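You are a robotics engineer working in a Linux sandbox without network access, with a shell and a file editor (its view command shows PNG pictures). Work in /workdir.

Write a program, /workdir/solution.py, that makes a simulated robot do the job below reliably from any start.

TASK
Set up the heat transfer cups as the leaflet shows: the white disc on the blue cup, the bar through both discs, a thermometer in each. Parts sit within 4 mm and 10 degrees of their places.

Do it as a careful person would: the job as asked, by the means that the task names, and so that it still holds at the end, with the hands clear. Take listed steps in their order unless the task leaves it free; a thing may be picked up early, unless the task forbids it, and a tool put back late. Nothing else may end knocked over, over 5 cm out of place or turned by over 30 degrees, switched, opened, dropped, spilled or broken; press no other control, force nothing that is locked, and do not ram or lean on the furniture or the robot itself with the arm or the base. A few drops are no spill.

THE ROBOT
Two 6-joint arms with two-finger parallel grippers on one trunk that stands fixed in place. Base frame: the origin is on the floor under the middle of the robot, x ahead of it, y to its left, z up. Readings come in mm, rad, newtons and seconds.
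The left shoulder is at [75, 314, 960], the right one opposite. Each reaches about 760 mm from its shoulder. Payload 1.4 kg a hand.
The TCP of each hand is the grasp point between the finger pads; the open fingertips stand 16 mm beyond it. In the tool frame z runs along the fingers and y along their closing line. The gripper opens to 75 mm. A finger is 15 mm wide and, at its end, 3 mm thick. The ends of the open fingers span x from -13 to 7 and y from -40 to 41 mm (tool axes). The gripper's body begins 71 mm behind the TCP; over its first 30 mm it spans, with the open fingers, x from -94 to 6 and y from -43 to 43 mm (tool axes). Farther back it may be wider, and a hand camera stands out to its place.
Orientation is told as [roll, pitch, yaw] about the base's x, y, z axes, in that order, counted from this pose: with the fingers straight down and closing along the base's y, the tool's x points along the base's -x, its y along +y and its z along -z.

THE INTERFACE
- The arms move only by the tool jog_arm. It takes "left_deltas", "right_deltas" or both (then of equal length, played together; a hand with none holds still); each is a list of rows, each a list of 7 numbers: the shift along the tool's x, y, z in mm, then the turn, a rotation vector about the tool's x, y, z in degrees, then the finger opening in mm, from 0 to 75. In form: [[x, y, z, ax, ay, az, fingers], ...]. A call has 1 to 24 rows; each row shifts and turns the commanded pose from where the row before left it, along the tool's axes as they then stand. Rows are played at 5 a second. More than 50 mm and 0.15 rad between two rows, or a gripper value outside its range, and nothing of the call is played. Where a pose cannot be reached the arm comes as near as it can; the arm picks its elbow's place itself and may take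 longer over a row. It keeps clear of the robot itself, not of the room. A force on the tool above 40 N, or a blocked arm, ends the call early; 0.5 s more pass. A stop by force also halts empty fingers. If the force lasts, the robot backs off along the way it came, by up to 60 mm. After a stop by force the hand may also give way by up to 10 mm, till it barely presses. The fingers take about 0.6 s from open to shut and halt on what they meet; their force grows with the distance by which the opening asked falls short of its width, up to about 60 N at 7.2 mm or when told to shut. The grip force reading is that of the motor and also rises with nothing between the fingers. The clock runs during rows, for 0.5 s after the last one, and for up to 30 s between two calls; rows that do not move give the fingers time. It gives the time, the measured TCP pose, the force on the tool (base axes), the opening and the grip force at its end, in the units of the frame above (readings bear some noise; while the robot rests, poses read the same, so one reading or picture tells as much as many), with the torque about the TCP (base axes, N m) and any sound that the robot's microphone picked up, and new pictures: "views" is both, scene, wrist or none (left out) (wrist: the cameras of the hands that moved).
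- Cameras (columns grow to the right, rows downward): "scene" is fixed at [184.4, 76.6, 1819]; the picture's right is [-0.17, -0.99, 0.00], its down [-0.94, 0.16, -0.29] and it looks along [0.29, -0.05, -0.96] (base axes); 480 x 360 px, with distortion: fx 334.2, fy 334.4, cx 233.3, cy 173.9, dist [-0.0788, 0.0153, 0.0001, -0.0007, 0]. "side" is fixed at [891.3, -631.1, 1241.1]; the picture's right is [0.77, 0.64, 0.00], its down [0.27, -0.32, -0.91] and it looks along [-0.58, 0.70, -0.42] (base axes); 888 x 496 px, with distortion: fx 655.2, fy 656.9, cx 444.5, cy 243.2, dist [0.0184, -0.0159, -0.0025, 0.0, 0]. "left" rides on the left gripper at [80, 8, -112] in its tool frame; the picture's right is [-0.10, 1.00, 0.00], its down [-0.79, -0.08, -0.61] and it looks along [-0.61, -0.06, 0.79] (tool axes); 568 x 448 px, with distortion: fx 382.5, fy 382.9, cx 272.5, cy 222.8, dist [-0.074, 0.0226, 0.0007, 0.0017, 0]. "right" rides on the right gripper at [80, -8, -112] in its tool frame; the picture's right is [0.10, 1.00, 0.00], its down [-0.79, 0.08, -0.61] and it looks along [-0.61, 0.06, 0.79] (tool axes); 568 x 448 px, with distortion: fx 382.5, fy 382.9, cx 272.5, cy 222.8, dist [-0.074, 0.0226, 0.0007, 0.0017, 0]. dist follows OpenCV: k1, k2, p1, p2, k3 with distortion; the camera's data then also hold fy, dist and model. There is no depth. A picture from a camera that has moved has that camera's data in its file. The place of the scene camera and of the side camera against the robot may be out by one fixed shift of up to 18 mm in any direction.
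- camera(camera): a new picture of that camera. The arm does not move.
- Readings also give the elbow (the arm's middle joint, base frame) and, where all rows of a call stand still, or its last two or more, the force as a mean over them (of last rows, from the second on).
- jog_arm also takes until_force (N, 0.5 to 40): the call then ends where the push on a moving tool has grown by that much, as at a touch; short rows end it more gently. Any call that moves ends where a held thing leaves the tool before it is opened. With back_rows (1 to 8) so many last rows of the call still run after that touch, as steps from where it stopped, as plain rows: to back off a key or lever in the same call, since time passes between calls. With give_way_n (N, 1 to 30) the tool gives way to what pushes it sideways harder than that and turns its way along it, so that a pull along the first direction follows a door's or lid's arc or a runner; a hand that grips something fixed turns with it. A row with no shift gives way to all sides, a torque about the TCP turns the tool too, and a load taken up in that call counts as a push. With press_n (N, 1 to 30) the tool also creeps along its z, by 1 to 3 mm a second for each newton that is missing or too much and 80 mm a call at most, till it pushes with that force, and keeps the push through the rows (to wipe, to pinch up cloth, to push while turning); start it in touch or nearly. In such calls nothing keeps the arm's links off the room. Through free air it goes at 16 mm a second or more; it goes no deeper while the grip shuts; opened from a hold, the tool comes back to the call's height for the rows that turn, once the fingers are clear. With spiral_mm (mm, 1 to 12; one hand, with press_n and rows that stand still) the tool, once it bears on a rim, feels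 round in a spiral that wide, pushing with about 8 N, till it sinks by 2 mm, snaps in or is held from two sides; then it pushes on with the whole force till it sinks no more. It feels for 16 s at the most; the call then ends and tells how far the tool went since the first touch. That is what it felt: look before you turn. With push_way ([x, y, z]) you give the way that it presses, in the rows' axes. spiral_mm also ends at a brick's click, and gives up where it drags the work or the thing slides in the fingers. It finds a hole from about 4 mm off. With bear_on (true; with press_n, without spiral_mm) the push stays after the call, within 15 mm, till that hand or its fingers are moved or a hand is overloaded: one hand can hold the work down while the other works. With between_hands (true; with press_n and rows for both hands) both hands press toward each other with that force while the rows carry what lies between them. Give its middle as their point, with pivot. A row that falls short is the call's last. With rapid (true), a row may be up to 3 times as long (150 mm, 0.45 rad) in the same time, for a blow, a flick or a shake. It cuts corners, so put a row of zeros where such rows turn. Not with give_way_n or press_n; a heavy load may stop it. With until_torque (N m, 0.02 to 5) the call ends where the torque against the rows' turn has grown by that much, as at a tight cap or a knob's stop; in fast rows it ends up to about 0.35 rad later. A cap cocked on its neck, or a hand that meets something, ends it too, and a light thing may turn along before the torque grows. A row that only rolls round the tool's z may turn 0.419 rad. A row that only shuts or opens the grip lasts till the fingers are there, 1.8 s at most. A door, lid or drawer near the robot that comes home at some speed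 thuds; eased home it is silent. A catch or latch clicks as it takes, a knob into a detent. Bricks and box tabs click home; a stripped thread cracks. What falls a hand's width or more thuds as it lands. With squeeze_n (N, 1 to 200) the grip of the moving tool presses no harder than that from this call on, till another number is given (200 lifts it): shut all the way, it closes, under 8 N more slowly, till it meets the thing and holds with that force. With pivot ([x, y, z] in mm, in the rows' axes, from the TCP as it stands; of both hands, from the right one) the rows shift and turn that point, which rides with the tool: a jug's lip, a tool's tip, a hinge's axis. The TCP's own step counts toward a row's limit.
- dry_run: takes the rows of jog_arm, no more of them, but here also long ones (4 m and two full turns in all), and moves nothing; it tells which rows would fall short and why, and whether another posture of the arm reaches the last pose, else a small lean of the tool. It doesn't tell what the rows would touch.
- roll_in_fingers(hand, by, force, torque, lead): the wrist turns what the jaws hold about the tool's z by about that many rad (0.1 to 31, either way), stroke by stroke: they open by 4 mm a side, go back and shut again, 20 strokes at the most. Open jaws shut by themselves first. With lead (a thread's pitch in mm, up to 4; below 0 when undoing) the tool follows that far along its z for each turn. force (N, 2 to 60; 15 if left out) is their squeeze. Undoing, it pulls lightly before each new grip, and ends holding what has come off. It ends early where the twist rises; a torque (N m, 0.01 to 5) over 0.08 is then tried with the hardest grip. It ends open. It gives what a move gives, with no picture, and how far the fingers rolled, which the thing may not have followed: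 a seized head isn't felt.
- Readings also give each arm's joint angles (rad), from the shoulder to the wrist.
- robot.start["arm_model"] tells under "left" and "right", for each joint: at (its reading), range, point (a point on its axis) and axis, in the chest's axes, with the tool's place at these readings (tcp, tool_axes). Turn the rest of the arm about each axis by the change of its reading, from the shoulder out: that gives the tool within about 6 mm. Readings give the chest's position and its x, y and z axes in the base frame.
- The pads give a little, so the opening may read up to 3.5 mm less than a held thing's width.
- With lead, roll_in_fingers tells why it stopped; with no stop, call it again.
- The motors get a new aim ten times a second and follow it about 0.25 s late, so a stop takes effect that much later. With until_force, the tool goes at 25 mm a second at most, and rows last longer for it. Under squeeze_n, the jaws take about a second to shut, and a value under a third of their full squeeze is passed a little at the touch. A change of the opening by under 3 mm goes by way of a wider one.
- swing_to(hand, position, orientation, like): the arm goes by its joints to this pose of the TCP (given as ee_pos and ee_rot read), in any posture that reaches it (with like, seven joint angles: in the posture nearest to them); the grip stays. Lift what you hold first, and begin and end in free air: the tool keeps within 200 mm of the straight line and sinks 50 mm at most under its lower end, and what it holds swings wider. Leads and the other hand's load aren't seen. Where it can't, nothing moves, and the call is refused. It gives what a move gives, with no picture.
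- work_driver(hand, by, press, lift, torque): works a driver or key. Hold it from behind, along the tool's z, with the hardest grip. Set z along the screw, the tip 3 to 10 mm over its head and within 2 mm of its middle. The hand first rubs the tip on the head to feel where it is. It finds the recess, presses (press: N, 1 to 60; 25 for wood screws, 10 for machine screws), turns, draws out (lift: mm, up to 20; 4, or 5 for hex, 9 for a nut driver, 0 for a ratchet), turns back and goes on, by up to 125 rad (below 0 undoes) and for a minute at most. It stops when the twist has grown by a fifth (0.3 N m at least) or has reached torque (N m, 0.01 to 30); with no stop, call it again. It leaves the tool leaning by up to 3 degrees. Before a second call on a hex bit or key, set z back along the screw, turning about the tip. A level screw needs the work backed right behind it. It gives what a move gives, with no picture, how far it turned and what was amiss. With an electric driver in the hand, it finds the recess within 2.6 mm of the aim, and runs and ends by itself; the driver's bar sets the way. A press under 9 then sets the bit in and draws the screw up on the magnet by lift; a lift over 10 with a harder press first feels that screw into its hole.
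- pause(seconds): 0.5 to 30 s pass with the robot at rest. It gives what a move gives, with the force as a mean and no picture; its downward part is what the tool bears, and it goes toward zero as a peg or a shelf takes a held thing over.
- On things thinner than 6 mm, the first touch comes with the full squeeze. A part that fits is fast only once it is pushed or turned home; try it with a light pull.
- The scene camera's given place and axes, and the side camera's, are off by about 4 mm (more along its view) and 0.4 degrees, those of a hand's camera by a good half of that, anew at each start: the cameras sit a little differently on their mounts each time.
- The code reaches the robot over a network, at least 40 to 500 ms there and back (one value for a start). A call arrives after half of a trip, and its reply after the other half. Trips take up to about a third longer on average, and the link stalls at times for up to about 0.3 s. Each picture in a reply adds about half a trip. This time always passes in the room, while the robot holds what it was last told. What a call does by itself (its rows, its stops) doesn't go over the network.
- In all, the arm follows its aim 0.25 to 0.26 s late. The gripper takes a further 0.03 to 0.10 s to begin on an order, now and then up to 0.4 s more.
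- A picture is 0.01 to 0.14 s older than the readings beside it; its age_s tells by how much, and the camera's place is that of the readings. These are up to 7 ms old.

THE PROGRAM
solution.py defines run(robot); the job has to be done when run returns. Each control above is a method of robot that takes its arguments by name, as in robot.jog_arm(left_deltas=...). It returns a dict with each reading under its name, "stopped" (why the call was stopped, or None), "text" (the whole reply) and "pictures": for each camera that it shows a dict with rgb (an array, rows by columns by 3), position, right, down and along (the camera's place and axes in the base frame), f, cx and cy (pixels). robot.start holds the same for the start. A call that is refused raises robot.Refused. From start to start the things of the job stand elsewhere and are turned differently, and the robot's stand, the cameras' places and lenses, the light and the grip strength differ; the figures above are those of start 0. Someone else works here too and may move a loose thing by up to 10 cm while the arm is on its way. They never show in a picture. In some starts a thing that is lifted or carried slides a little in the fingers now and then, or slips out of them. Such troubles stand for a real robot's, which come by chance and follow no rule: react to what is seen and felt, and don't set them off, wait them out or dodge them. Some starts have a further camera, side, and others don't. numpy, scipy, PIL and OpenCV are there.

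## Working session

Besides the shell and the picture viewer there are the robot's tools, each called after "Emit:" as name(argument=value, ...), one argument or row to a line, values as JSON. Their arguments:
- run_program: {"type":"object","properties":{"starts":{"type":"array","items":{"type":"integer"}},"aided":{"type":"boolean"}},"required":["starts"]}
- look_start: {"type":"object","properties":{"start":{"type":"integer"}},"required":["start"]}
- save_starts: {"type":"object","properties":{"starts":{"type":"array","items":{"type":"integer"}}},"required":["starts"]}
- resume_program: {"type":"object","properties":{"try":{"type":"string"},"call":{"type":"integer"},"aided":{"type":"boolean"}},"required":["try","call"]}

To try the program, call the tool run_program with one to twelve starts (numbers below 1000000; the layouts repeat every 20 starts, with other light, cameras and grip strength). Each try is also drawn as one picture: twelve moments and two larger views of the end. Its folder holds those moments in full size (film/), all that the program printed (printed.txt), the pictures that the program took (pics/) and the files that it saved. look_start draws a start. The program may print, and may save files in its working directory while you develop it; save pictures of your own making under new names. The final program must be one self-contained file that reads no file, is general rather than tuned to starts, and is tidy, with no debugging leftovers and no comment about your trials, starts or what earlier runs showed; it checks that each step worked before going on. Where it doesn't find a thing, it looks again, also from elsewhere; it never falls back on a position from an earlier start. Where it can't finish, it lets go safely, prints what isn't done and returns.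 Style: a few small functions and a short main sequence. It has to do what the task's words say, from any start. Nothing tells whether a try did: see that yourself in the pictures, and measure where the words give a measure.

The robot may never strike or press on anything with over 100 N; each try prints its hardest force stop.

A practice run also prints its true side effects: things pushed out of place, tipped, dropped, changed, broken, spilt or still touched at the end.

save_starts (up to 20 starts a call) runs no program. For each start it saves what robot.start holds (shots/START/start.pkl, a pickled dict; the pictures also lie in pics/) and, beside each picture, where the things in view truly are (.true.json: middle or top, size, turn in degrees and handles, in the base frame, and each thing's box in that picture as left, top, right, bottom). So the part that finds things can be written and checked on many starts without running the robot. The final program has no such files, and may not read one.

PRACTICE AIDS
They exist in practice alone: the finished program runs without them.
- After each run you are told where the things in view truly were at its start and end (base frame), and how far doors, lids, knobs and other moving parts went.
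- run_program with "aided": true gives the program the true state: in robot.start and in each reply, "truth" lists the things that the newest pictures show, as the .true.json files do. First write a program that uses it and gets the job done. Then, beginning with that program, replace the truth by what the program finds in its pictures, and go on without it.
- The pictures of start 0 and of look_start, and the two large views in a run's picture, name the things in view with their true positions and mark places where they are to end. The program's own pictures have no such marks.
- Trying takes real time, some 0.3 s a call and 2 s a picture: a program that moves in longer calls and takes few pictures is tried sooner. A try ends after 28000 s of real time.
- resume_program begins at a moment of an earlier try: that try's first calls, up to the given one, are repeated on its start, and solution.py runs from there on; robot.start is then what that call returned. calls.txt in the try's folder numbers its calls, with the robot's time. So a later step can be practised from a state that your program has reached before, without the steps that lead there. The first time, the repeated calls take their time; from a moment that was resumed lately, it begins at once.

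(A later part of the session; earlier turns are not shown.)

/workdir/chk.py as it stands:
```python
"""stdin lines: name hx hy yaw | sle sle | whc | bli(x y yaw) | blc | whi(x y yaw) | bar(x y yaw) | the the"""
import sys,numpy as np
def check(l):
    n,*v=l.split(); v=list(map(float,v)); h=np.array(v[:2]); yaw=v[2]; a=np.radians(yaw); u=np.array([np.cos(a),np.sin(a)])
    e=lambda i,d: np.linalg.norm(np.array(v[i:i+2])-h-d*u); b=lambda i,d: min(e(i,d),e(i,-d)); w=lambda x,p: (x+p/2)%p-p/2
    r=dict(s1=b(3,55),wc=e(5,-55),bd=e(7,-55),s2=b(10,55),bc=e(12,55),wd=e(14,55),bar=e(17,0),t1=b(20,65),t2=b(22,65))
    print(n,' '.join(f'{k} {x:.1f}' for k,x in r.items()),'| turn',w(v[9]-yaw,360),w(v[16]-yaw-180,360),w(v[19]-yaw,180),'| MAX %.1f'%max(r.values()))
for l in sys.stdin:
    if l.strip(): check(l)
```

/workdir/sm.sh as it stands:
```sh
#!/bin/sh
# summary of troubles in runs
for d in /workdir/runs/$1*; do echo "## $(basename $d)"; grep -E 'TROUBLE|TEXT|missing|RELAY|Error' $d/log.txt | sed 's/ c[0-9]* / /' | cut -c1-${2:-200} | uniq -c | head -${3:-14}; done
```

Emit:
run_program(
  starts=[160,121,122,123,124,125,126,147,248,133,175,156],
  aided=true,
)

```text
start 160: the program ran to its end; ended at 1547 s after 577 calls; force stops 0; side effects: none; picture: runs/023_start160/film.png
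truly, at the start (base frame, mm): weighted cup holder middle [501.0, 102.0, 752.0], turned -46.0 degrees; small sleeve middle [351.0, 14.0, 770.0], turned -15.0 degrees; small white cup middle [586.0, 284.0, 777.0], turned 159.0 degrees; small black disc middle [508.0, 376.0, 749.0], turned -45.0 degrees; small sleeve middle [418.0, 307.0, 770.0], turned -140.0 degrees; small blue cup middle [625.0, -106.0, 777.0], turned -58.0 degrees; small white disc middle [462.0, -34.0, 749.0], turned -31.0 degrees; small wrapped bar middle [680.0, -5.0, 812.0], turned -37.0 degrees; short thermometer middle [739.0, -136.0, 848.0], turned -61.0 degrees; short thermometer middle [794.0, -103.0, 848.0], turned -61.0 degrees; stopwatch middle [22.0, 550.0, 748.0], turned -60.0 degrees
truly, at the end (base frame, mm): weighted cup holder middle [501.0, 103.0, 752.0], turned -46.0 degrees; small sleeve middle [539.0, 64.0, 780.0], turned -48.0 degrees; small white cup middle [462.0, 143.0, 793.0], turned 138.0 degrees; small black disc middle [462.0, 143.0, 833.0], turned -46.0 degrees; small sleeve middle [462.0, 143.0, 780.0], turned -158.0 degrees; small blue cup middle [538.0, 65.0, 793.0], turned -26.0 degrees; small white disc middle [538.0, 65.0, 833.0], turned 132.0 degrees; small wrapped bar middle [501.0, 105.0, 824.0], turned -46.0 degrees; short thermometer middle [543.0, 58.0, 860.0], turned 99.0 degrees; short thermometer middle [455.0, 152.0, 860.0], turned 4.0 degrees; stopwatch middle [22.0, 550.0, 748.0], turned -60.0 degrees
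done
real 1682 cpu 210

start 121: the program ran to its end; ended at 1183 s after 480 calls; force stops 0; side effects: none; picture: runs/023_start121/film.png
truly, at the start (base frame, mm): weighted cup holder middle [501.0, 122.0, 752.0], turned -40.0 degrees; small sleeve middle [311.0, 111.0, 770.0], turned -179.0 degrees; small white cup middle [392.0, 301.0, 777.0], turned -88.0 degrees; small black disc middle [233.0, 233.0, 749.0], turned 115.0 degrees; small sleeve middle [390.0, 471.0, 770.0], turned -122.0 degrees; small blue cup middle [394.0, -79.0, 777.0], turned 102.0 degrees; small white disc middle [742.0, -260.0, 749.0], turned 29.0 degrees; small wrapped bar middle [697.0, 39.0, 812.0], turned -45.0 degrees; short thermometer middle [646.0, -100.0, 848.0], turned -75.0 degrees; short thermometer middle [707.0, -81.0, 848.0], turned -75.0 degrees
truly, at the end (base frame, mm): weighted cup holder middle [501.0, 122.0, 752.0], turned -40.0 degrees; small sleeve middle [544.0, 86.0, 780.0], turned 112.0 degrees; small white cup middle [460.0, 157.0, 793.0], turned -108.0 degrees; small black disc middle [461.0, 157.0, 833.0], turned -39.0 degrees; small sleeve middle [460.0, 157.0, 780.0], turned -144.0 degrees; small blue cup middle [544.0, 86.0, 793.0], turned 73.0 degrees; small white disc middle [545.0, 87.0, 833.0], turned 142.0 degrees; small wrapped bar middle [503.0, 122.0, 824.0], turned -40.0 degrees; short thermometer middle [552.0, 80.0, 860.0], turned -35.0 degrees; short thermometer middle [453.0, 163.0, 860.0], turned 82.0 degrees; stopwatch middle [22.0, 550.0, 748.0], turned -60.0 degrees
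done
real 1285 cpu 137

start 122: the program ran to its end; ended at 1455 s after 600 calls; force stops 0; side effects: none; picture: runs/023_start122/film.png
truly, at the start (base frame, mm): weighted cup holder middle [537.0, 86.0, 752.0], turned 33.0 degrees; small sleeve middle [319.0, 239.0, 770.0], turned -89.0 degrees; small white cup middle [474.0, 272.0, 777.0], turned -155.0 degrees; small black disc middle [565.0, 308.0, 749.0], turned 145.0 degrees; small sleeve middle [388.0, 465.0, 770.0], turned -148.0 degrees; small blue cup middle [596.0, -362.0, 777.0], turned -160.0 degrees; small white disc middle [447.0, -345.0, 749.0], turned 89.0 degrees; small wrapped bar middle [564.0, -111.0, 812.0], turned -110.0 degrees; short thermometer middle [473.0, -250.0, 848.0], turned -100.0 degrees; short thermometer middle [537.0, -258.0, 848.0], turned -100.0 degrees; green and blue rung middle [295.0, -540.0, 753.0], turned -176.0 degrees; green and blue rung middle [295.0, -615.0, 753.0], turned -4.0 degrees; thumb nut middle [435.0, -540.0, 749.0], turned -90.0 degrees; red and yellow rung middle [450.0, -615.0, 753.0], turned 3.0 degrees; red and yellow rung middle [295.0, -690.0, 753.0], turned 6.0 degrees; drilled block middle [504.0, -252.0, 762.0], turned -100.0 degrees
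truly, at the end (base frame, mm): weighted cup holder middle [537.0, 86.0, 752.0], turned 33.0 degrees; small sleeve middle [490.0, 55.0, 780.0], turned -11.0 degrees; small white cup middle [490.0, 54.0, 793.0], turned 174.0 degrees; small black disc middle [490.0, 55.0, 833.0], turned 33.0 degrees; small sleeve middle [582.0, 115.0, 780.0], turned -170.0 degrees; small blue cup middle [582.0, 115.0, 793.0], turned -111.0 degrees; small white disc middle [581.0, 115.0, 833.0], turned -146.0 degrees; small wrapped bar middle [536.0, 85.0, 824.0], turned -146.0 degrees; short thermometer middle [589.0, 120.0, 860.0], turned 86.0 degrees; short thermometer middle [481.0, 50.0, 860.0], turned -61.0 degrees; green and blue rung middle [295.0, -615.0, 753.0], turned -4.0 degrees; green and blue rung middle [295.0, -540.0, 753.0], turned -176.0 degrees; red and yellow rung middle [295.0, -690.0, 753.0], turned 6.0 degrees; loupe middle [340.0, 720.0, 751.0], turned -70.0 degrees; thumb nut middle [435.0, -540.0, 749.0], turned -90.0 degrees
done
real 1567 cpu 181

start 123: the program ran to its end; ended at 1103 s after 456 calls; force stops 0; side effects: none; picture: runs/023_start123/film.png
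truly, at the start (base frame, mm): weighted cup holder middle [428.0, -7.0, 752.0], turned 145.0 degrees; small sleeve middle [430.0, 213.0, 770.0], turned -70.0 degrees; small white cup middle [529.0, 163.0, 777.0], turned 91.0 degrees; small black disc middle [617.0, -14.0, 749.0], turned 68.0 degrees; small sleeve middle [505.0, 326.0, 770.0], turned 34.0 degrees; small blue cup middle [437.0, -170.0, 777.0], turned 67.0 degrees; small white disc middle [663.0, -373.0, 749.0], turned -152.0 degrees; small wrapped bar middle [537.0, -223.0, 812.0], turned -102.0 degrees; short thermometer middle [399.0, -377.0, 848.0], turned -74.0 degrees; short thermometer middle [459.0, -357.0, 848.0], turned -74.0 degrees; green and blue rung middle [295.0, -640.0, 753.0], turned -176.0 degrees; drilled block middle [427.0, -366.0, 762.0], turned -74.0 degrees; green and blue rung middle [295.0, -715.0, 753.0], turned -4.0 degrees; thumb nut middle [435.0, -640.0, 749.0], turned -90.0 degrees; red and yellow rung middle [450.0, -715.0, 753.0], turned 3.0 degrees; red and yellow rung middle [295.0, -790.0, 753.0], turned 6.0 degrees
truly, at the end (base frame, mm): weighted cup holder middle [428.0, -7.0, 752.0], turned 145.0 degrees; small sleeve middle [473.0, -39.0, 780.0], turned -104.0 degrees; small white cup middle [474.0, -40.0, 793.0], turned 55.0 degrees; small black disc middle [475.0, -40.0, 833.0], turned 145.0 degrees; small sleeve middle [383.0, 23.0, 780.0], turned -12.0 degrees; small blue cup middle [384.0, 23.0, 793.0], turned 111.0 degrees; small white disc middle [384.0, 22.0, 833.0], turned -32.0 degrees; small wrapped bar middle [430.0, -9.0, 824.0], turned -35.0 degrees; short thermometer middle [483.0, -47.0, 860.0], turned -41.0 degrees; short thermometer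 middle [375.0, 28.0, 860.0], turned -25.0 degrees; green and blue rung middle [295.0, -640.0, 753.0], turned -176.0 degrees; loupe middle [340.0, 620.0, 751.0], turned -70.0 degrees; green and blue rung middle [295.0, -715.0, 753.0], turned -4.0 degrees; red and yellow rung middle [295.0, -790.0, 753.0], turned 6.0 degrees; stopwatch middle [454.0, 624.0, 748.0], turned -105.0 degrees; thumb nut middle [435.0, -640.0, 749.0], turned -90.0 degrees
done
real 1231 cpu 136

start 124: the program ran to its end; ended at 1223 s after 526 calls; force stops 0; side effects: none; picture: runs/023_start124/film.png
truly, at the start (base frame, mm): weighted cup holder middle [372.0, 24.0, 752.0], turned -147.0 degrees; small sleeve middle [572.0, 45.0, 770.0], turned 31.0 degrees; small white cup middle [242.0, 213.0, 777.0], turned -57.0 degrees; small black disc middle [478.0, 212.0, 749.0], turned -2.0 degrees; small sleeve middle [486.0, 326.0, 770.0], turned -92.0 degrees; small blue cup middle [424.0, -163.0, 777.0], turned -55.0 degrees; small white disc middle [319.0, -247.0, 749.0], turned -112.0 degrees; small wrapped bar middle [564.0, -244.0, 812.0], turned -72.0 degrees; short thermometer middle [539.0, -374.0, 848.0], turned -81.0 degrees; short thermometer middle [602.0, -361.0, 848.0], turned -81.0 degrees; loupe middle [290.0, 620.0, 751.0], turned -70.0 degrees; green and blue rung middle [245.0, -640.0, 753.0], turned -176.0 degrees; thumb nut middle [385.0, -640.0, 749.0], turned -90.0 degrees; stopwatch middle [404.0, 624.0, 748.0], turned -105.0 degrees; green and blue rung middle [245.0, -715.0, 753.0], turned -4.0 degrees; red and yellow rung middle [400.0, -715.0, 753.0], turned 3.0 degrees
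truly, at the end (base frame, mm): weighted cup holder middle [372.0, 24.0, 752.0], turned -147.0 degrees; small sleeve middle [327.0, -7.0, 780.0], turned 12.0 degrees; small white cup middle [419.0, 54.0, 793.0], turned -111.0 degrees; small black disc middle [419.0, 53.0, 833.0], turned -146.0 degrees; small sleeve middle [419.0, 54.0, 780.0], turned -130.0 degrees; small blue cup middle [327.0, -7.0, 793.0], turned -11.0 degrees; small white disc middle [327.0, -7.0, 833.0], turned 34.0 degrees; small wrapped bar middle [373.0, 23.0, 824.0], turned 33.0 degrees; short thermometer middle [426.0, 59.0, 860.0], turned -33.0 degrees; short thermometer middle [319.0, -13.0, 860.0], turned -26.0 degrees; green and blue rung middle [245.0, -640.0, 753.0], turned -176.0 degrees; loupe middle [290.0, 620.0, 751.0], turned -70.0 degrees; green and blue rung middle [245.0, -715.0, 753.0], turned -4.0 degrees; red and yellow rung middle [245.0, -790.0, 753.0], turned 6.0 degrees; thumb nut middle [385.0, -640.0, 749.0], turned -90.0 degrees; stopwatch middle [404.0, 624.0, 748.0], turned -105.0 degrees
done
real 1381 cpu 147

start 125: the program ran to its end; ended at 1104 s after 455 calls; force stops 0; side effects: none; picture: runs/023_start125/film.png
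truly, at the start (base frame, mm): weighted cup holder middle [457.0, 64.0, 752.0], turned 80.0 degrees; small sleeve middle [596.0, 270.0, 770.0], turned 124.0 degrees; small white cup middle [433.0, 389.0, 777.0], turned 119.0 degrees; small black disc middle [491.0, 293.0, 749.0], turned 68.0 degrees; small sleeve middle [532.0, 400.0, 770.0], turned 160.0 degrees; small blue cup middle [591.0, 119.0, 777.0], turned -134.0 degrees; small white disc middle [511.0, -182.0, 749.0], turned -6.0 degrees; small wrapped bar middle [634.0, -153.0, 812.0], turned -81.0 degrees; short thermometer middle [430.0, -280.0, 848.0], turned -85.0 degrees; short thermometer middle [494.0, -272.0, 848.0], turned -85.0 degrees; green and blue rung middle [345.0, -590.0, 753.0], turned -176.0 degrees; drilled block middle [461.0, -275.0, 762.0], turned -85.0 degrees; loupe middle [390.0, 670.0, 751.0], turned -70.0 degrees; green and blue rung middle [345.0, -665.0, 753.0], turned -4.0 degrees; thumb nut middle [485.0, -590.0, 749.0], turned -90.0 degrees; red and yellow rung middle [345.0, -740.0, 753.0], turned 6.0 degrees
truly, at the end (base frame, mm): weighted cup holder middle [457.0, 64.0, 752.0], turned 80.0 degrees; small sleeve middle [448.0, 10.0, 780.0], turned 80.0 degrees; small white cup middle [449.0, 10.0, 793.0], turned 81.0 degrees; small black disc middle [448.0, 10.0, 833.0], turned 79.0 degrees; small sleeve middle [467.0, 118.0, 780.0], turned 137.0 degrees; small blue cup middle [467.0, 118.0, 793.0], turned -125.0 degrees; small white disc middle [467.0, 118.0, 833.0], turned -100.0 degrees; small wrapped bar middle [459.0, 64.0, 824.0], turned -100.0 degrees; short thermometer middle [469.0, 130.0, 860.0], turned -69.0 degrees; short thermometer middle [447.0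, 0.0, 860.0], turned -41.0 degrees; green and blue rung middle [345.0, -590.0, 753.0], turned -176.0 degrees; green and blue rung middle [345.0, -665.0, 753.0], turned -4.0 degrees; loupe middle [390.0, 670.0, 751.0], turned -70.0 degrees; red and yellow rung middle [345.0, -740.0, 753.0], turned 6.0 degrees
done
real 1268 cpu 142

start 126: the program ran to its end; ended at 1181 s after 464 calls; force stops 0; side effects: none; picture: runs/023_start126/film.png
truly, at the start (base frame, mm): weighted cup holder middle [339.0, 27.0, 752.0], turned -15.0 degrees; small sleeve middle [568.0, 88.0, 770.0], turned 152.0 degrees; small white cup middle [482.0, 300.0, 777.0], turned 23.0 degrees; small black disc middle [360.0, 180.0, 749.0], turned 156.0 degrees; small sleeve middle [463.0, 387.0, 770.0], turned 161.0 degrees; small blue cup middle [605.0, -249.0, 777.0], turned -98.0 degrees; small white disc middle [397.0, -137.0, 749.0], turned -68.0 degrees; small wrapped bar middle [542.0, -117.0, 812.0], turned -119.0 degrees; short thermometer middle [447.0, -268.0, 848.0], turned -94.0 degrees; short thermometer middle [511.0, -270.0, 848.0], turned -94.0 degrees; green and blue rung middle [245.0, -540.0, 753.0], turned -176.0 degrees; thumb nut middle [385.0, -540.0, 749.0], turned -90.0 degrees; green and blue rung middle [245.0, -615.0, 753.0], turned -4.0 degrees; red and yellow rung middle [400.0, -615.0, 753.0], turned 3.0 degrees; drilled block middle [478.0, -268.0, 762.0], turned -94.0 degrees; red and yellow rung middle [245.0, -690.0, 753.0], turned 6.0 degrees
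truly, at the end (base frame, mm): weighted cup holder middle [339.0, 27.0, 752.0], turned -15.0 degrees; small sleeve middle [392.0, 12.0, 780.0], turned 109.0 degrees; small white cup middle [286.0, 40.0, 793.0], turned -27.0 degrees; small black disc middle [286.0, 40.0, 833.0], turned -17.0 degrees; small sleeve middle [286.0, 41.0, 780.0], turned 27.0 degrees; small blue cup middle [392.0, 11.0, 793.0], turned -80.0 degrees; small white disc middle [392.0, 10.0, 833.0], turned 166.0 degrees; small wrapped bar middle [339.0, 25.0, 824.0], turned 165.0 degrees; short thermometer middle [401.0, 7.0, 860.0], turned -51.0 degrees; short thermometer middle [276.0, 42.0, 860.0], turned -36.0 degrees; green and blue rung middle [245.0, -615.0, 753.0], turned -4.0 degrees; green and blue rung middle [245.0, -540.0, 753.0], turned -176.0 degrees; red and yellow rung middle [245.0, -690.0, 753.0], turned 6.0 degrees; loupe middle [290.0, 720.0, 751.0], turned -70.0 degrees; thumb nut middle [385.0, -540.0, 749.0], turned -90.0 degrees; red and yellow rung middle [400.0, -615.0, 753.0], turned 3.0 degrees
done
real 1240 cpu 129

start 147: the program ran to its end; ended at 1203 s after 513 calls; force stops 0; side effects: none; picture: runs/023_start147/film.png
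truly, at the start (base frame, mm): weighted cup holder middle [456.0, -38.0, 752.0], turned 152.0 degrees; small sleeve middle [587.0, 114.0, 770.0], turned 14.0 degrees; small white cup middle [552.0, 240.0, 777.0], turned 51.0 degrees; small black disc middle [398.0, 121.0, 749.0], turned -5.0 degrees; small sleeve middle [397.0, 297.0, 770.0], turned -120.0 degrees; small blue cup middle [363.0, -344.0, 777.0], turned 161.0 degrees; small white disc middle [733.0, -327.0, 749.0], turned -106.0 degrees; small wrapped bar middle [599.0, -229.0, 812.0], turned -80.0 degrees; short thermometer middle [503.0, -350.0, 848.0], turned -93.0 degrees; short thermometer middle [567.0, -351.0, 848.0], turned -93.0 degrees; green and blue rung middle [295.0, -640.0, 753.0], turned -176.0 degrees; green and blue rung middle [295.0, -715.0, 753.0], turned -4.0 degrees; thumb nut middle [435.0, -640.0, 749.0], turned -90.0 degrees; drilled block middle [534.0, -349.0, 762.0], turned -93.0 degrees; red and yellow rung middle [450.0, -715.0, 753.0], turned 3.0 degrees; red and yellow rung middle [295.0, -790.0, 753.0], turned 6.0 degrees
truly, at the end (base frame, mm): weighted cup holder middle [456.0, -38.0, 752.0], turned 152.0 degrees; small sleeve middle [505.0, -63.0, 780.0], turned -28.0 degrees; small white cup middle [505.0, -62.0, 793.0], turned 15.0 degrees; small black disc middle [506.0, -61.0, 833.0], turned 152.0 degrees; small sleeve middle [408.0, -12.0, 780.0], turned -164.0 degrees; small blue cup middle [408.0, -11.0, 793.0], turned -161.0 degrees; small white disc middle [408.0, -11.0, 833.0], turned -25.0 degrees; small wrapped bar middle [457.0, -36.0, 824.0], turned -27.0 degrees; short thermometer middle [514.0, -67.0, 860.0], turned -67.0 degrees; short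 thermometer middle [397.0, -7.0, 860.0], turned -54.0 degrees; green and blue rung middle [295.0, -640.0, 753.0], turned -176.0 degrees; green and blue rung middle [295.0, -715.0, 753.0], turned -4.0 degrees; red and yellow rung middle [295.0, -790.0, 753.0], turned 6.0 degrees; thumb nut middle [435.0, -640.0, 749.0], turned -90.0 degrees; stopwatch middle [454.0, 624.0, 748.0], turned -105.0 degrees
done
real 1310 cpu 144

start 248: the program ran to its end; ended at 1405 s after 575 calls; force stops 0; side effects: none; picture: runs/023_start248/film.png
truly, at the start (base frame, mm): weighted cup holder middle [485.0, 343.0, 752.0], turned -90.0 degrees; small sleeve middle [231.0, 246.0, 770.0], turned 114.0 degrees; small white cup middle [498.0, 77.0, 777.0], turned -46.0 degrees; small black disc middle [308.0, 123.0, 749.0], turned 178.0 degrees; small sleeve middle [369.0, 309.0, 770.0], turned -18.0 degrees; small blue cup middle [574.0, -129.0, 777.0], turned -88.0 degrees; small white disc middle [590.0, -395.0, 749.0], turned -130.0 degrees; small wrapped bar middle [483.0, -76.0, 812.0], turned -75.0 degrees; short thermometer middle [554.0, -297.0, 848.0], turned -74.0 degrees; short thermometer middle [615.0, -276.0, 848.0], turned -74.0 degrees; green and blue rung middle [245.0, -590.0, 753.0], turned -176.0 degrees; thumb nut middle [385.0, -590.0, 749.0], turned -90.0 degrees; green and blue rung middle [245.0, -665.0, 753.0], turned -4.0 degrees; red and yellow rung middle [400.0, -665.0, 753.0], turned 3.0 degrees; red and yellow rung middle [245.0, -740.0, 753.0], turned 6.0 degrees; drilled block middle [583.0, -285.0, 762.0], turned -74.0 degrees
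truly, at the end (base frame, mm): weighted cup holder middle [485.0, 343.0, 752.0], turned -90.0 degrees; small sleeve middle [485.0, 287.0, 780.0], turned 89.0 degrees; small white cup middle [484.0, 397.0, 793.0], turned -31.0 degrees; small black disc middle [484.0, 397.0, 833.0], turned -93.0 degrees; small sleeve middle [483.0, 397.0, 780.0], turned -45.0 degrees; small blue cup middle [485.0, 286.0, 793.0], turned 113.0 degrees; small white disc middle [485.0, 287.0, 833.0], turned 91.0 degrees; small wrapped bar middle [484.0, 342.0, 824.0], turned -90.0 degrees; short thermometer middle [483.0, 407.0, 860.0], turned 63.0 degrees; short thermometer middle [484.0, 278.0, 860.0], turned 80.0 degrees; green and blue rung middle [245.0, -590.0, 753.0], turned -176.0 degrees; green and blue rung middle [245.0, -665.0, 753.0], turned -4.0 degrees; loupe middle [290.0, 670.0, 751.0], turned -70.0 degrees; red and yellow rung middle [245.0, -740.0, 753.0], turned 6.0 degrees; thumb nut middle [385.0, -590.0, 749.0], turned -90.0 degrees; stopwatch middle [404.0, 674.0, 748.0], turned -105.0 degrees
done
real 1502 cpu 181

start 133: the program ran to its end; ended at 1190 s after 484 calls; force stops 0; side effects: none; picture: runs/023_start133/film.png
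truly, at the start (base frame, mm): weighted cup holder middle [518.0, 82.0, 752.0], turned -95.0 degrees; small sleeve middle [496.0, 264.0, 770.0], turned 7.0 degrees; small white cup middle [626.0, 95.0, 777.0], turned 55.0 degrees; small black disc middle [571.0, 363.0, 749.0], turned 20.0 degrees; small sleeve middle [364.0, 314.0, 770.0], turned -179.0 degrees; small blue cup middle [390.0, -228.0, 777.0], turned 47.0 degrees; small white disc middle [365.0, 129.0, 749.0], turned 167.0 degrees; small wrapped bar middle [500.0, -126.0, 812.0], turned -99.0 degrees; short thermometer middle [503.0, -278.0, 848.0], turned -122.0 degrees; short thermometer middle [559.0, -309.0, 848.0], turned -122.0 degrees; green and blue rung middle [295.0, -540.0, 753.0], turned -176.0 degrees; thumb nut middle [435.0, -540.0, 749.0], turned -90.0 degrees; green and blue rung middle [295.0, -615.0, 753.0], turned -4.0 degrees; red and yellow rung middle [450.0, -615.0, 753.0], turned 3.0 degrees; red and yellow rung middle [295.0, -690.0, 753.0], turned 6.0 degrees; drilled block middle [531.0, -291.0, 762.0], turned -122.0 degrees
truly, at the end (base frame, mm): weighted cup holder middle [518.0, 82.0, 752.0], turned -95.0 degrees; small sleeve middle [513.0, 27.0, 780.0], turned -133.0 degrees; small white cup middle [523.0, 137.0, 793.0], turned 57.0 degrees; small black disc middle [524.0, 137.0, 833.0], turned -97.0 degrees; small sleeve middle [523.0, 136.0, 780.0], turned 160.0 degrees; small blue cup middle [513.0, 28.0, 793.0], turned 25.0 degrees; small white disc middle [513.0, 29.0, 833.0], turned 88.0 degrees; small wrapped bar middle [519.0, 83.0, 824.0], turned -96.0 degrees; short thermometer middle [524.0, 147.0, 860.0], turned -9.0 degrees; short thermometer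 middle [513.0, 19.0, 860.0], turned -92.0 degrees; green and blue rung middle [295.0, -615.0, 753.0], turned -4.0 degrees; green and blue rung middle [295.0, -540.0, 753.0], turned -176.0 degrees; red and yellow rung middle [295.0, -690.0, 753.0], turned 6.0 degrees; loupe middle [340.0, 720.0, 751.0], turned -70.0 degrees; thumb nut middle [435.0, -540.0, 749.0], turned -90.0 degrees; red and yellow rung middle [450.0, -615.0, 753.0], turned 3.0 degrees
done
real 1344 cpu 154

start 175: the program ran to its end; ended at 2079 s after 797 calls; force stops 0; side effects: none; picture: runs/023_start175/film.png
truly, at the start (base frame, mm): weighted cup holder middle [515.0, 154.0, 752.0], turned 124.0 degrees; small sleeve middle [271.0, 221.0, 770.0], turned 28.0 degrees; small white cup middle [465.0, 410.0, 777.0], turned -82.0 degrees; small black disc middle [608.0, 458.0, 749.0], turned -167.0 degrees; small sleeve middle [282.0, 440.0, 770.0], turned -129.0 degrees; small blue cup middle [356.0, -345.0, 777.0], turned -163.0 degrees; small white disc middle [326.0, -246.0, 749.0], turned 113.0 degrees; small wrapped bar middle [485.0, -108.0, 812.0], turned -95.0 degrees; short thermometer middle [546.0, -230.0, 848.0], turned -124.0 degrees; short thermometer middle [600.0, -264.0, 848.0], turned -124.0 degrees; green and blue rung middle [245.0, -490.0, 753.0], turned -176.0 degrees; thumb nut middle [385.0, -490.0, 749.0], turned -90.0 degrees; green and blue rung middle [245.0, -565.0, 753.0], turned -4.0 degrees; red and yellow rung middle [400.0, -565.0, 753.0], turned 3.0 degrees; red and yellow rung middle [245.0, -640.0, 753.0], turned 6.0 degrees; red and yellow rung middle [400.0, -640.0, 753.0], turned 174.0 degrees
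truly, at the end (base frame, mm): weighted cup holder middle [515.0, 154.0, 752.0], turned 124.0 degrees; small sleeve middle [545.0, 109.0, 780.0], turned 120.0 degrees; small white cup middle [545.0, 109.0, 793.0], turned -104.0 degrees; small black disc middle [545.0, 110.0, 833.0], turned 123.0 degrees; small sleeve middle [484.0, 200.0, 780.0], turned -76.0 degrees; small blue cup middle [483.0, 201.0, 793.0], turned -30.0 degrees; small white disc middle [484.0, 201.0, 833.0], turned -54.0 degrees; small wrapped bar middle [515.0, 156.0, 824.0], turned -56.0 degrees; short thermometer middle [479.0, 209.0, 860.0], turned -14.0 degrees; short thermometer middle [549.0, 102.0, 860.0], turned -11.0 degrees; green and blue rung middle [245.0, -565.0, 753.0], turned -4.0 degrees; red and yellow rung middle [245.0, -640.0, 753.0], turned 6.0 degrees; green and blue rung middle [245.0, -490.0, 753.0], turned -176.0 degrees; loupe middle [290.0, 770.0, 751.0], turned -70.0 degrees; red and yellow rung middle [400.0, -565.0, 753.0], turned 3.0 degrees; thumb nut middle [385.0, -490.0, 749.0], turned -90.0 degrees
done
real 2008 cpu 222

start 156: the program ran to its end; ended at 1107 s after 451 calls; force stops 0; side effects: none; picture: runs/023_start156/film.png
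truly, at the start (base frame, mm): weighted cup holder middle [333.0, -21.0, 752.0], turned -176.0 degrees; small sleeve middle [386.0, -167.0, 770.0], turned 172.0 degrees; small white cup middle [484.0, 138.0, 777.0], turned 131.0 degrees; small black disc middle [611.0, 263.0, 749.0], turned 90.0 degrees; small sleeve middle [451.0, 245.0, 770.0], turned -90.0 degrees; small blue cup middle [337.0, -270.0, 777.0], turned -135.0 degrees; small white disc middle [555.0, -60.0, 749.0], turned 141.0 degrees; small wrapped bar middle [529.0, -267.0, 812.0], turned -98.0 degrees; short thermometer middle [518.0, -441.0, 848.0], turned -103.0 degrees; short thermometer middle [581.0, -453.0, 848.0], turned -103.0 degrees; green and blue rung middle [295.0, -740.0, 753.0], turned -176.0 degrees; drilled block middle [549.0, -445.0, 762.0], turned -103.0 degrees; thumb nut middle [435.0, -740.0, 749.0], turned -90.0 degrees; green and blue rung middle [295.0, -815.0, 753.0], turned -4.0 degrees; bar stand middle [529.0, -267.0, 755.0], turned -98.0 degrees
truly, at the end (base frame, mm): weighted cup holder middle [333.0, -21.0, 752.0], turned -176.0 degrees; small sleeve middle [278.0, -26.0, 780.0], turned -147.0 degrees; small white cup middle [387.0, -18.0, 793.0], turned 88.0 degrees; small black disc middle [386.0, -18.0, 833.0], turned -175.0 degrees; small sleeve middle [387.0, -18.0, 780.0], turned 164.0 degrees; small blue cup middle [277.0, -27.0, 793.0], turned -148.0 degrees; small white disc middle [277.0, -26.0, 833.0], turned 3.0 degrees; small wrapped bar middle [332.0, -22.0, 824.0], turned 4.0 degrees; short thermometer middle [395.0, -17.0, 860.0], turned -63.0 degrees; short thermometer middle [268.0, -26.0, 860.0], turned -32.0 degrees; loupe middle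 [340.0, 520.0, 751.0], turned -70.0 degrees; green and blue rung middle [295.0, -740.0, 753.0], turned -176.0 degrees; green and blue rung middle [295.0, -815.0, 753.0], turned -4.0 degrees
done
real 1169 cpu 128
```

```bash
cd /workdir; python chk.py <<'E'
160 501 103 -46 539 64 462 143 462 143 -46 462 143 538 65 538 65 132 501 105 -46 543 58 455 152
121 501 122 -40 544 86 460 157 461 157 -39 460 157 544 86 545 87 142 503 122 -40 552 80 453 163
122 537 86 33 490 55 490 54 490 55 33 582 115 582 115 581 115 -146 536 85 -146 589 120 481 50
123 428 -7 145 473 -39 474 -40 475 -40 145 383 23 384 23 384 22 -32 430 -9 -35 483 -47 375 28
124 372 24 -147 327 -7 419 54 419 53 -146 419 54 327 -7 327 -7 34 373 23 33 426 59 319 -13
125 457 64 80 448 10 449 10 448 10 79 467 118 467 118 467 118 -100 459 64 -100 469 130 447 0
126 339 27 -15 392 12 286 40 286 40 -17 286 41 392 11 392 10 166 339 25 165 401 7 276 42
147 456 -38 152 505 -63 505 -62 506 -61 152 408 -12 408 -11 408 -11 -25 457 -36 -27 514 -67 397 -7
248 485 343 -90 485 287 484 397 484 397 -93 483 397 485 286 485 287 91 484 342 -90 483 407 484 278
133 518 82 -95 513 27 523 137 524 137 -97 523 136 513 28 513 29 88 519 83 -96 524 147 513 19
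175 515 154 124 545 109 545 109 545 110 123 484 200 483 201 484 201 -54 515 156 -56 479 209 549 102
156 333 -21 -176 278 -26 387 -18 386 -18 -175 387 -18 277 -27 277 -26 3 332 -22 4 395 -17 268 -26
E
./sm.sh 023
```

```text
160 s1 0.6 wc 0.9 bd 0.9 s2 0.9 bc 2.0 wd 2.0 bar 2.0 t1 3.6 t2 2.4 | turn 0.0 -2.0 0.0 | MAX 3.6
121 s1 1.1 wc 1.2 bd 2.2 s2 1.2 bc 1.1 wd 1.9 bar 2.0 t1 1.2 t2 2.0 | turn 1.0 2.0 0.0 | MAX 2.2
122 s1 1.4 wc 2.2 bd 1.4 s2 1.5 bc 1.5 wd 2.3 bar 1.4 t1 2.9 t2 1.6 | turn 0.0 1.0 1.0 | MAX 2.9
123 s1 0.5 wc 1.7 bd 2.4 s2 1.5 bc 1.9 wd 2.8 bar 2.8 t1 3.2 t2 2.3 | turn 0.0 3.0 0.0 | MAX 3.2
124 s1 1.5 wc 0.9 bd 1.3 s2 0.9 bc 1.5 wd 1.5 bar 1.4 t1 0.7 t2 2.2 | turn 1.0 1.0 0.0 | MAX 2.2
125 s1 0.6 wc 1.6 bd 0.6 s2 0.5 bc 0.5 wd 0.5 bar 2.0 t1 2.1 t2 1.3 | turn -1.0 0.0 0.0 | MAX 2.1
126 s1 0.8 wc 1.2 bd 1.2 s2 0.3 bc 1.8 wd 2.8 bar 2.0 t1 3.3 t2 1.8 | turn -2.0 1.0 0.0 | MAX 3.3
147 s1 0.9 wc 1.9 bd 3.2 s2 0.6 bc 1.3 wd 1.3 bar 2.2 t1 1.6 t2 1.7 | turn 0.0 3.0 1.0 | MAX 3.2
248 s1 1.0 wc 1.4 bd 1.4 s2 2.2 bc 2.0 wd 1.0 bar 1.4 t1 2.2 t2 1.0 | turn -3.0 1.0 0.0 | MAX 2.2
133 s1 0.3 wc 0.3 bd 1.2 s2 0.8 bc 0.8 wd 1.8 bar 1.4 t1 0.4 t2 1.9 | turn -2.0 3.0 -1.0 | MAX 1.9
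175 s1 1.0 wc 1.0 bd 1.8 s2 0.5 bc 1.9 wd 1.4 bar 2.0 t1 1.2 t2 3.0 | turn -1.0 2.0 0.0 | MAX 3.0
156 s1 1.2 wc 1.2 bd 2.0 s2 1.2 bc 2.4 wd 1.6 bar 1.4 t1 2.9 t2 0.5 | turn 1.0 -1.0 0.0 | MAX 2.9
## 023_start121
      1 PLAN white disc [ 737.3 -258.7  740. ] yaw 30 right pitch 48 cost 7.6 RELAY
      1 PLAN thermometer [703.  -79.3 747.6] yaw -0 right pitch 76 cost 1.7 RELAY
## 023_start122
      1 PLAN white disc [ 446.3 -340.4  740. ] yaw 90 right pitch 16 cost 5.2 RELAY
      1 TROUBLE the white disc or a neighbour is not where it was @ ['pick_up:1729', 'reach_for:1719']
      1 PLAN thermometer [ 473. -240.  748.] yaw 0 right pitch 76 cost 2.8 RELAY
## 023_start123
## 023_start124
      1 TROUBLE the thermometer and its place cannot be seen well @ ['deliver:1932', 'put_in:1878', 'line_up:1835']
## 023_start125
      1 PLAN white disc [ 515.3 -170.   740.1] yaw -5 right pitch 12 cost 5.3 RELAY
## 023_start126
## 023_start133
      1 TROUBLE the sleeve or a neighbour is not where it was @ ['pick_up:1729', 'reach_for:1719']
      1 PLAN thermometer [ 502.9 -280.2  747.8] yaw -0 right pitch 76 cost 2.2 RELAY
## 023_start147
## 023_start156
## 023_start160
      1 PLAN white disc [458.9 -35.2 740.3] yaw -31 right pitch 16 cost 5.1 RELAY
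      1 PLAN thermometer [ 736.5 -131.7  748.2] yaw -0 right pitch 76 cost 2.5 RELAY
## 023_start175
      2 TROUBLE the white disc does not go in @ ['deliver:1932', 'put_in:1890']
      1 PLAN thermometer [ 541.5 -229.1  748. ] yaw 0 right pitch 76 cost 1.7 RELAY
      1 PLAN thermometer [ 593.6 -265.8  748. ] yaw 0 right pitch 76 cost 2.3 RELAY
## 023_start248
      1 PLAN blue cup [ 565.7 -125.2  740. ] yaw -0 right pitch 20 cost 5.1 RELAY
      1   missing white disc
      1 PLAN white disc [ 664.8 -347.4  739.9] yaw -131 right pitch 48 cost 7.9 RELAY
      1 PLAN thermometer [ 547.7 -289.5  748.3] yaw 0 right pitch 76 cost 1.7 RELAY
      1 PLAN thermometer [ 608.5 -272.3  748.1] yaw -0 right pitch 76 cost 1.7 RELAY
```

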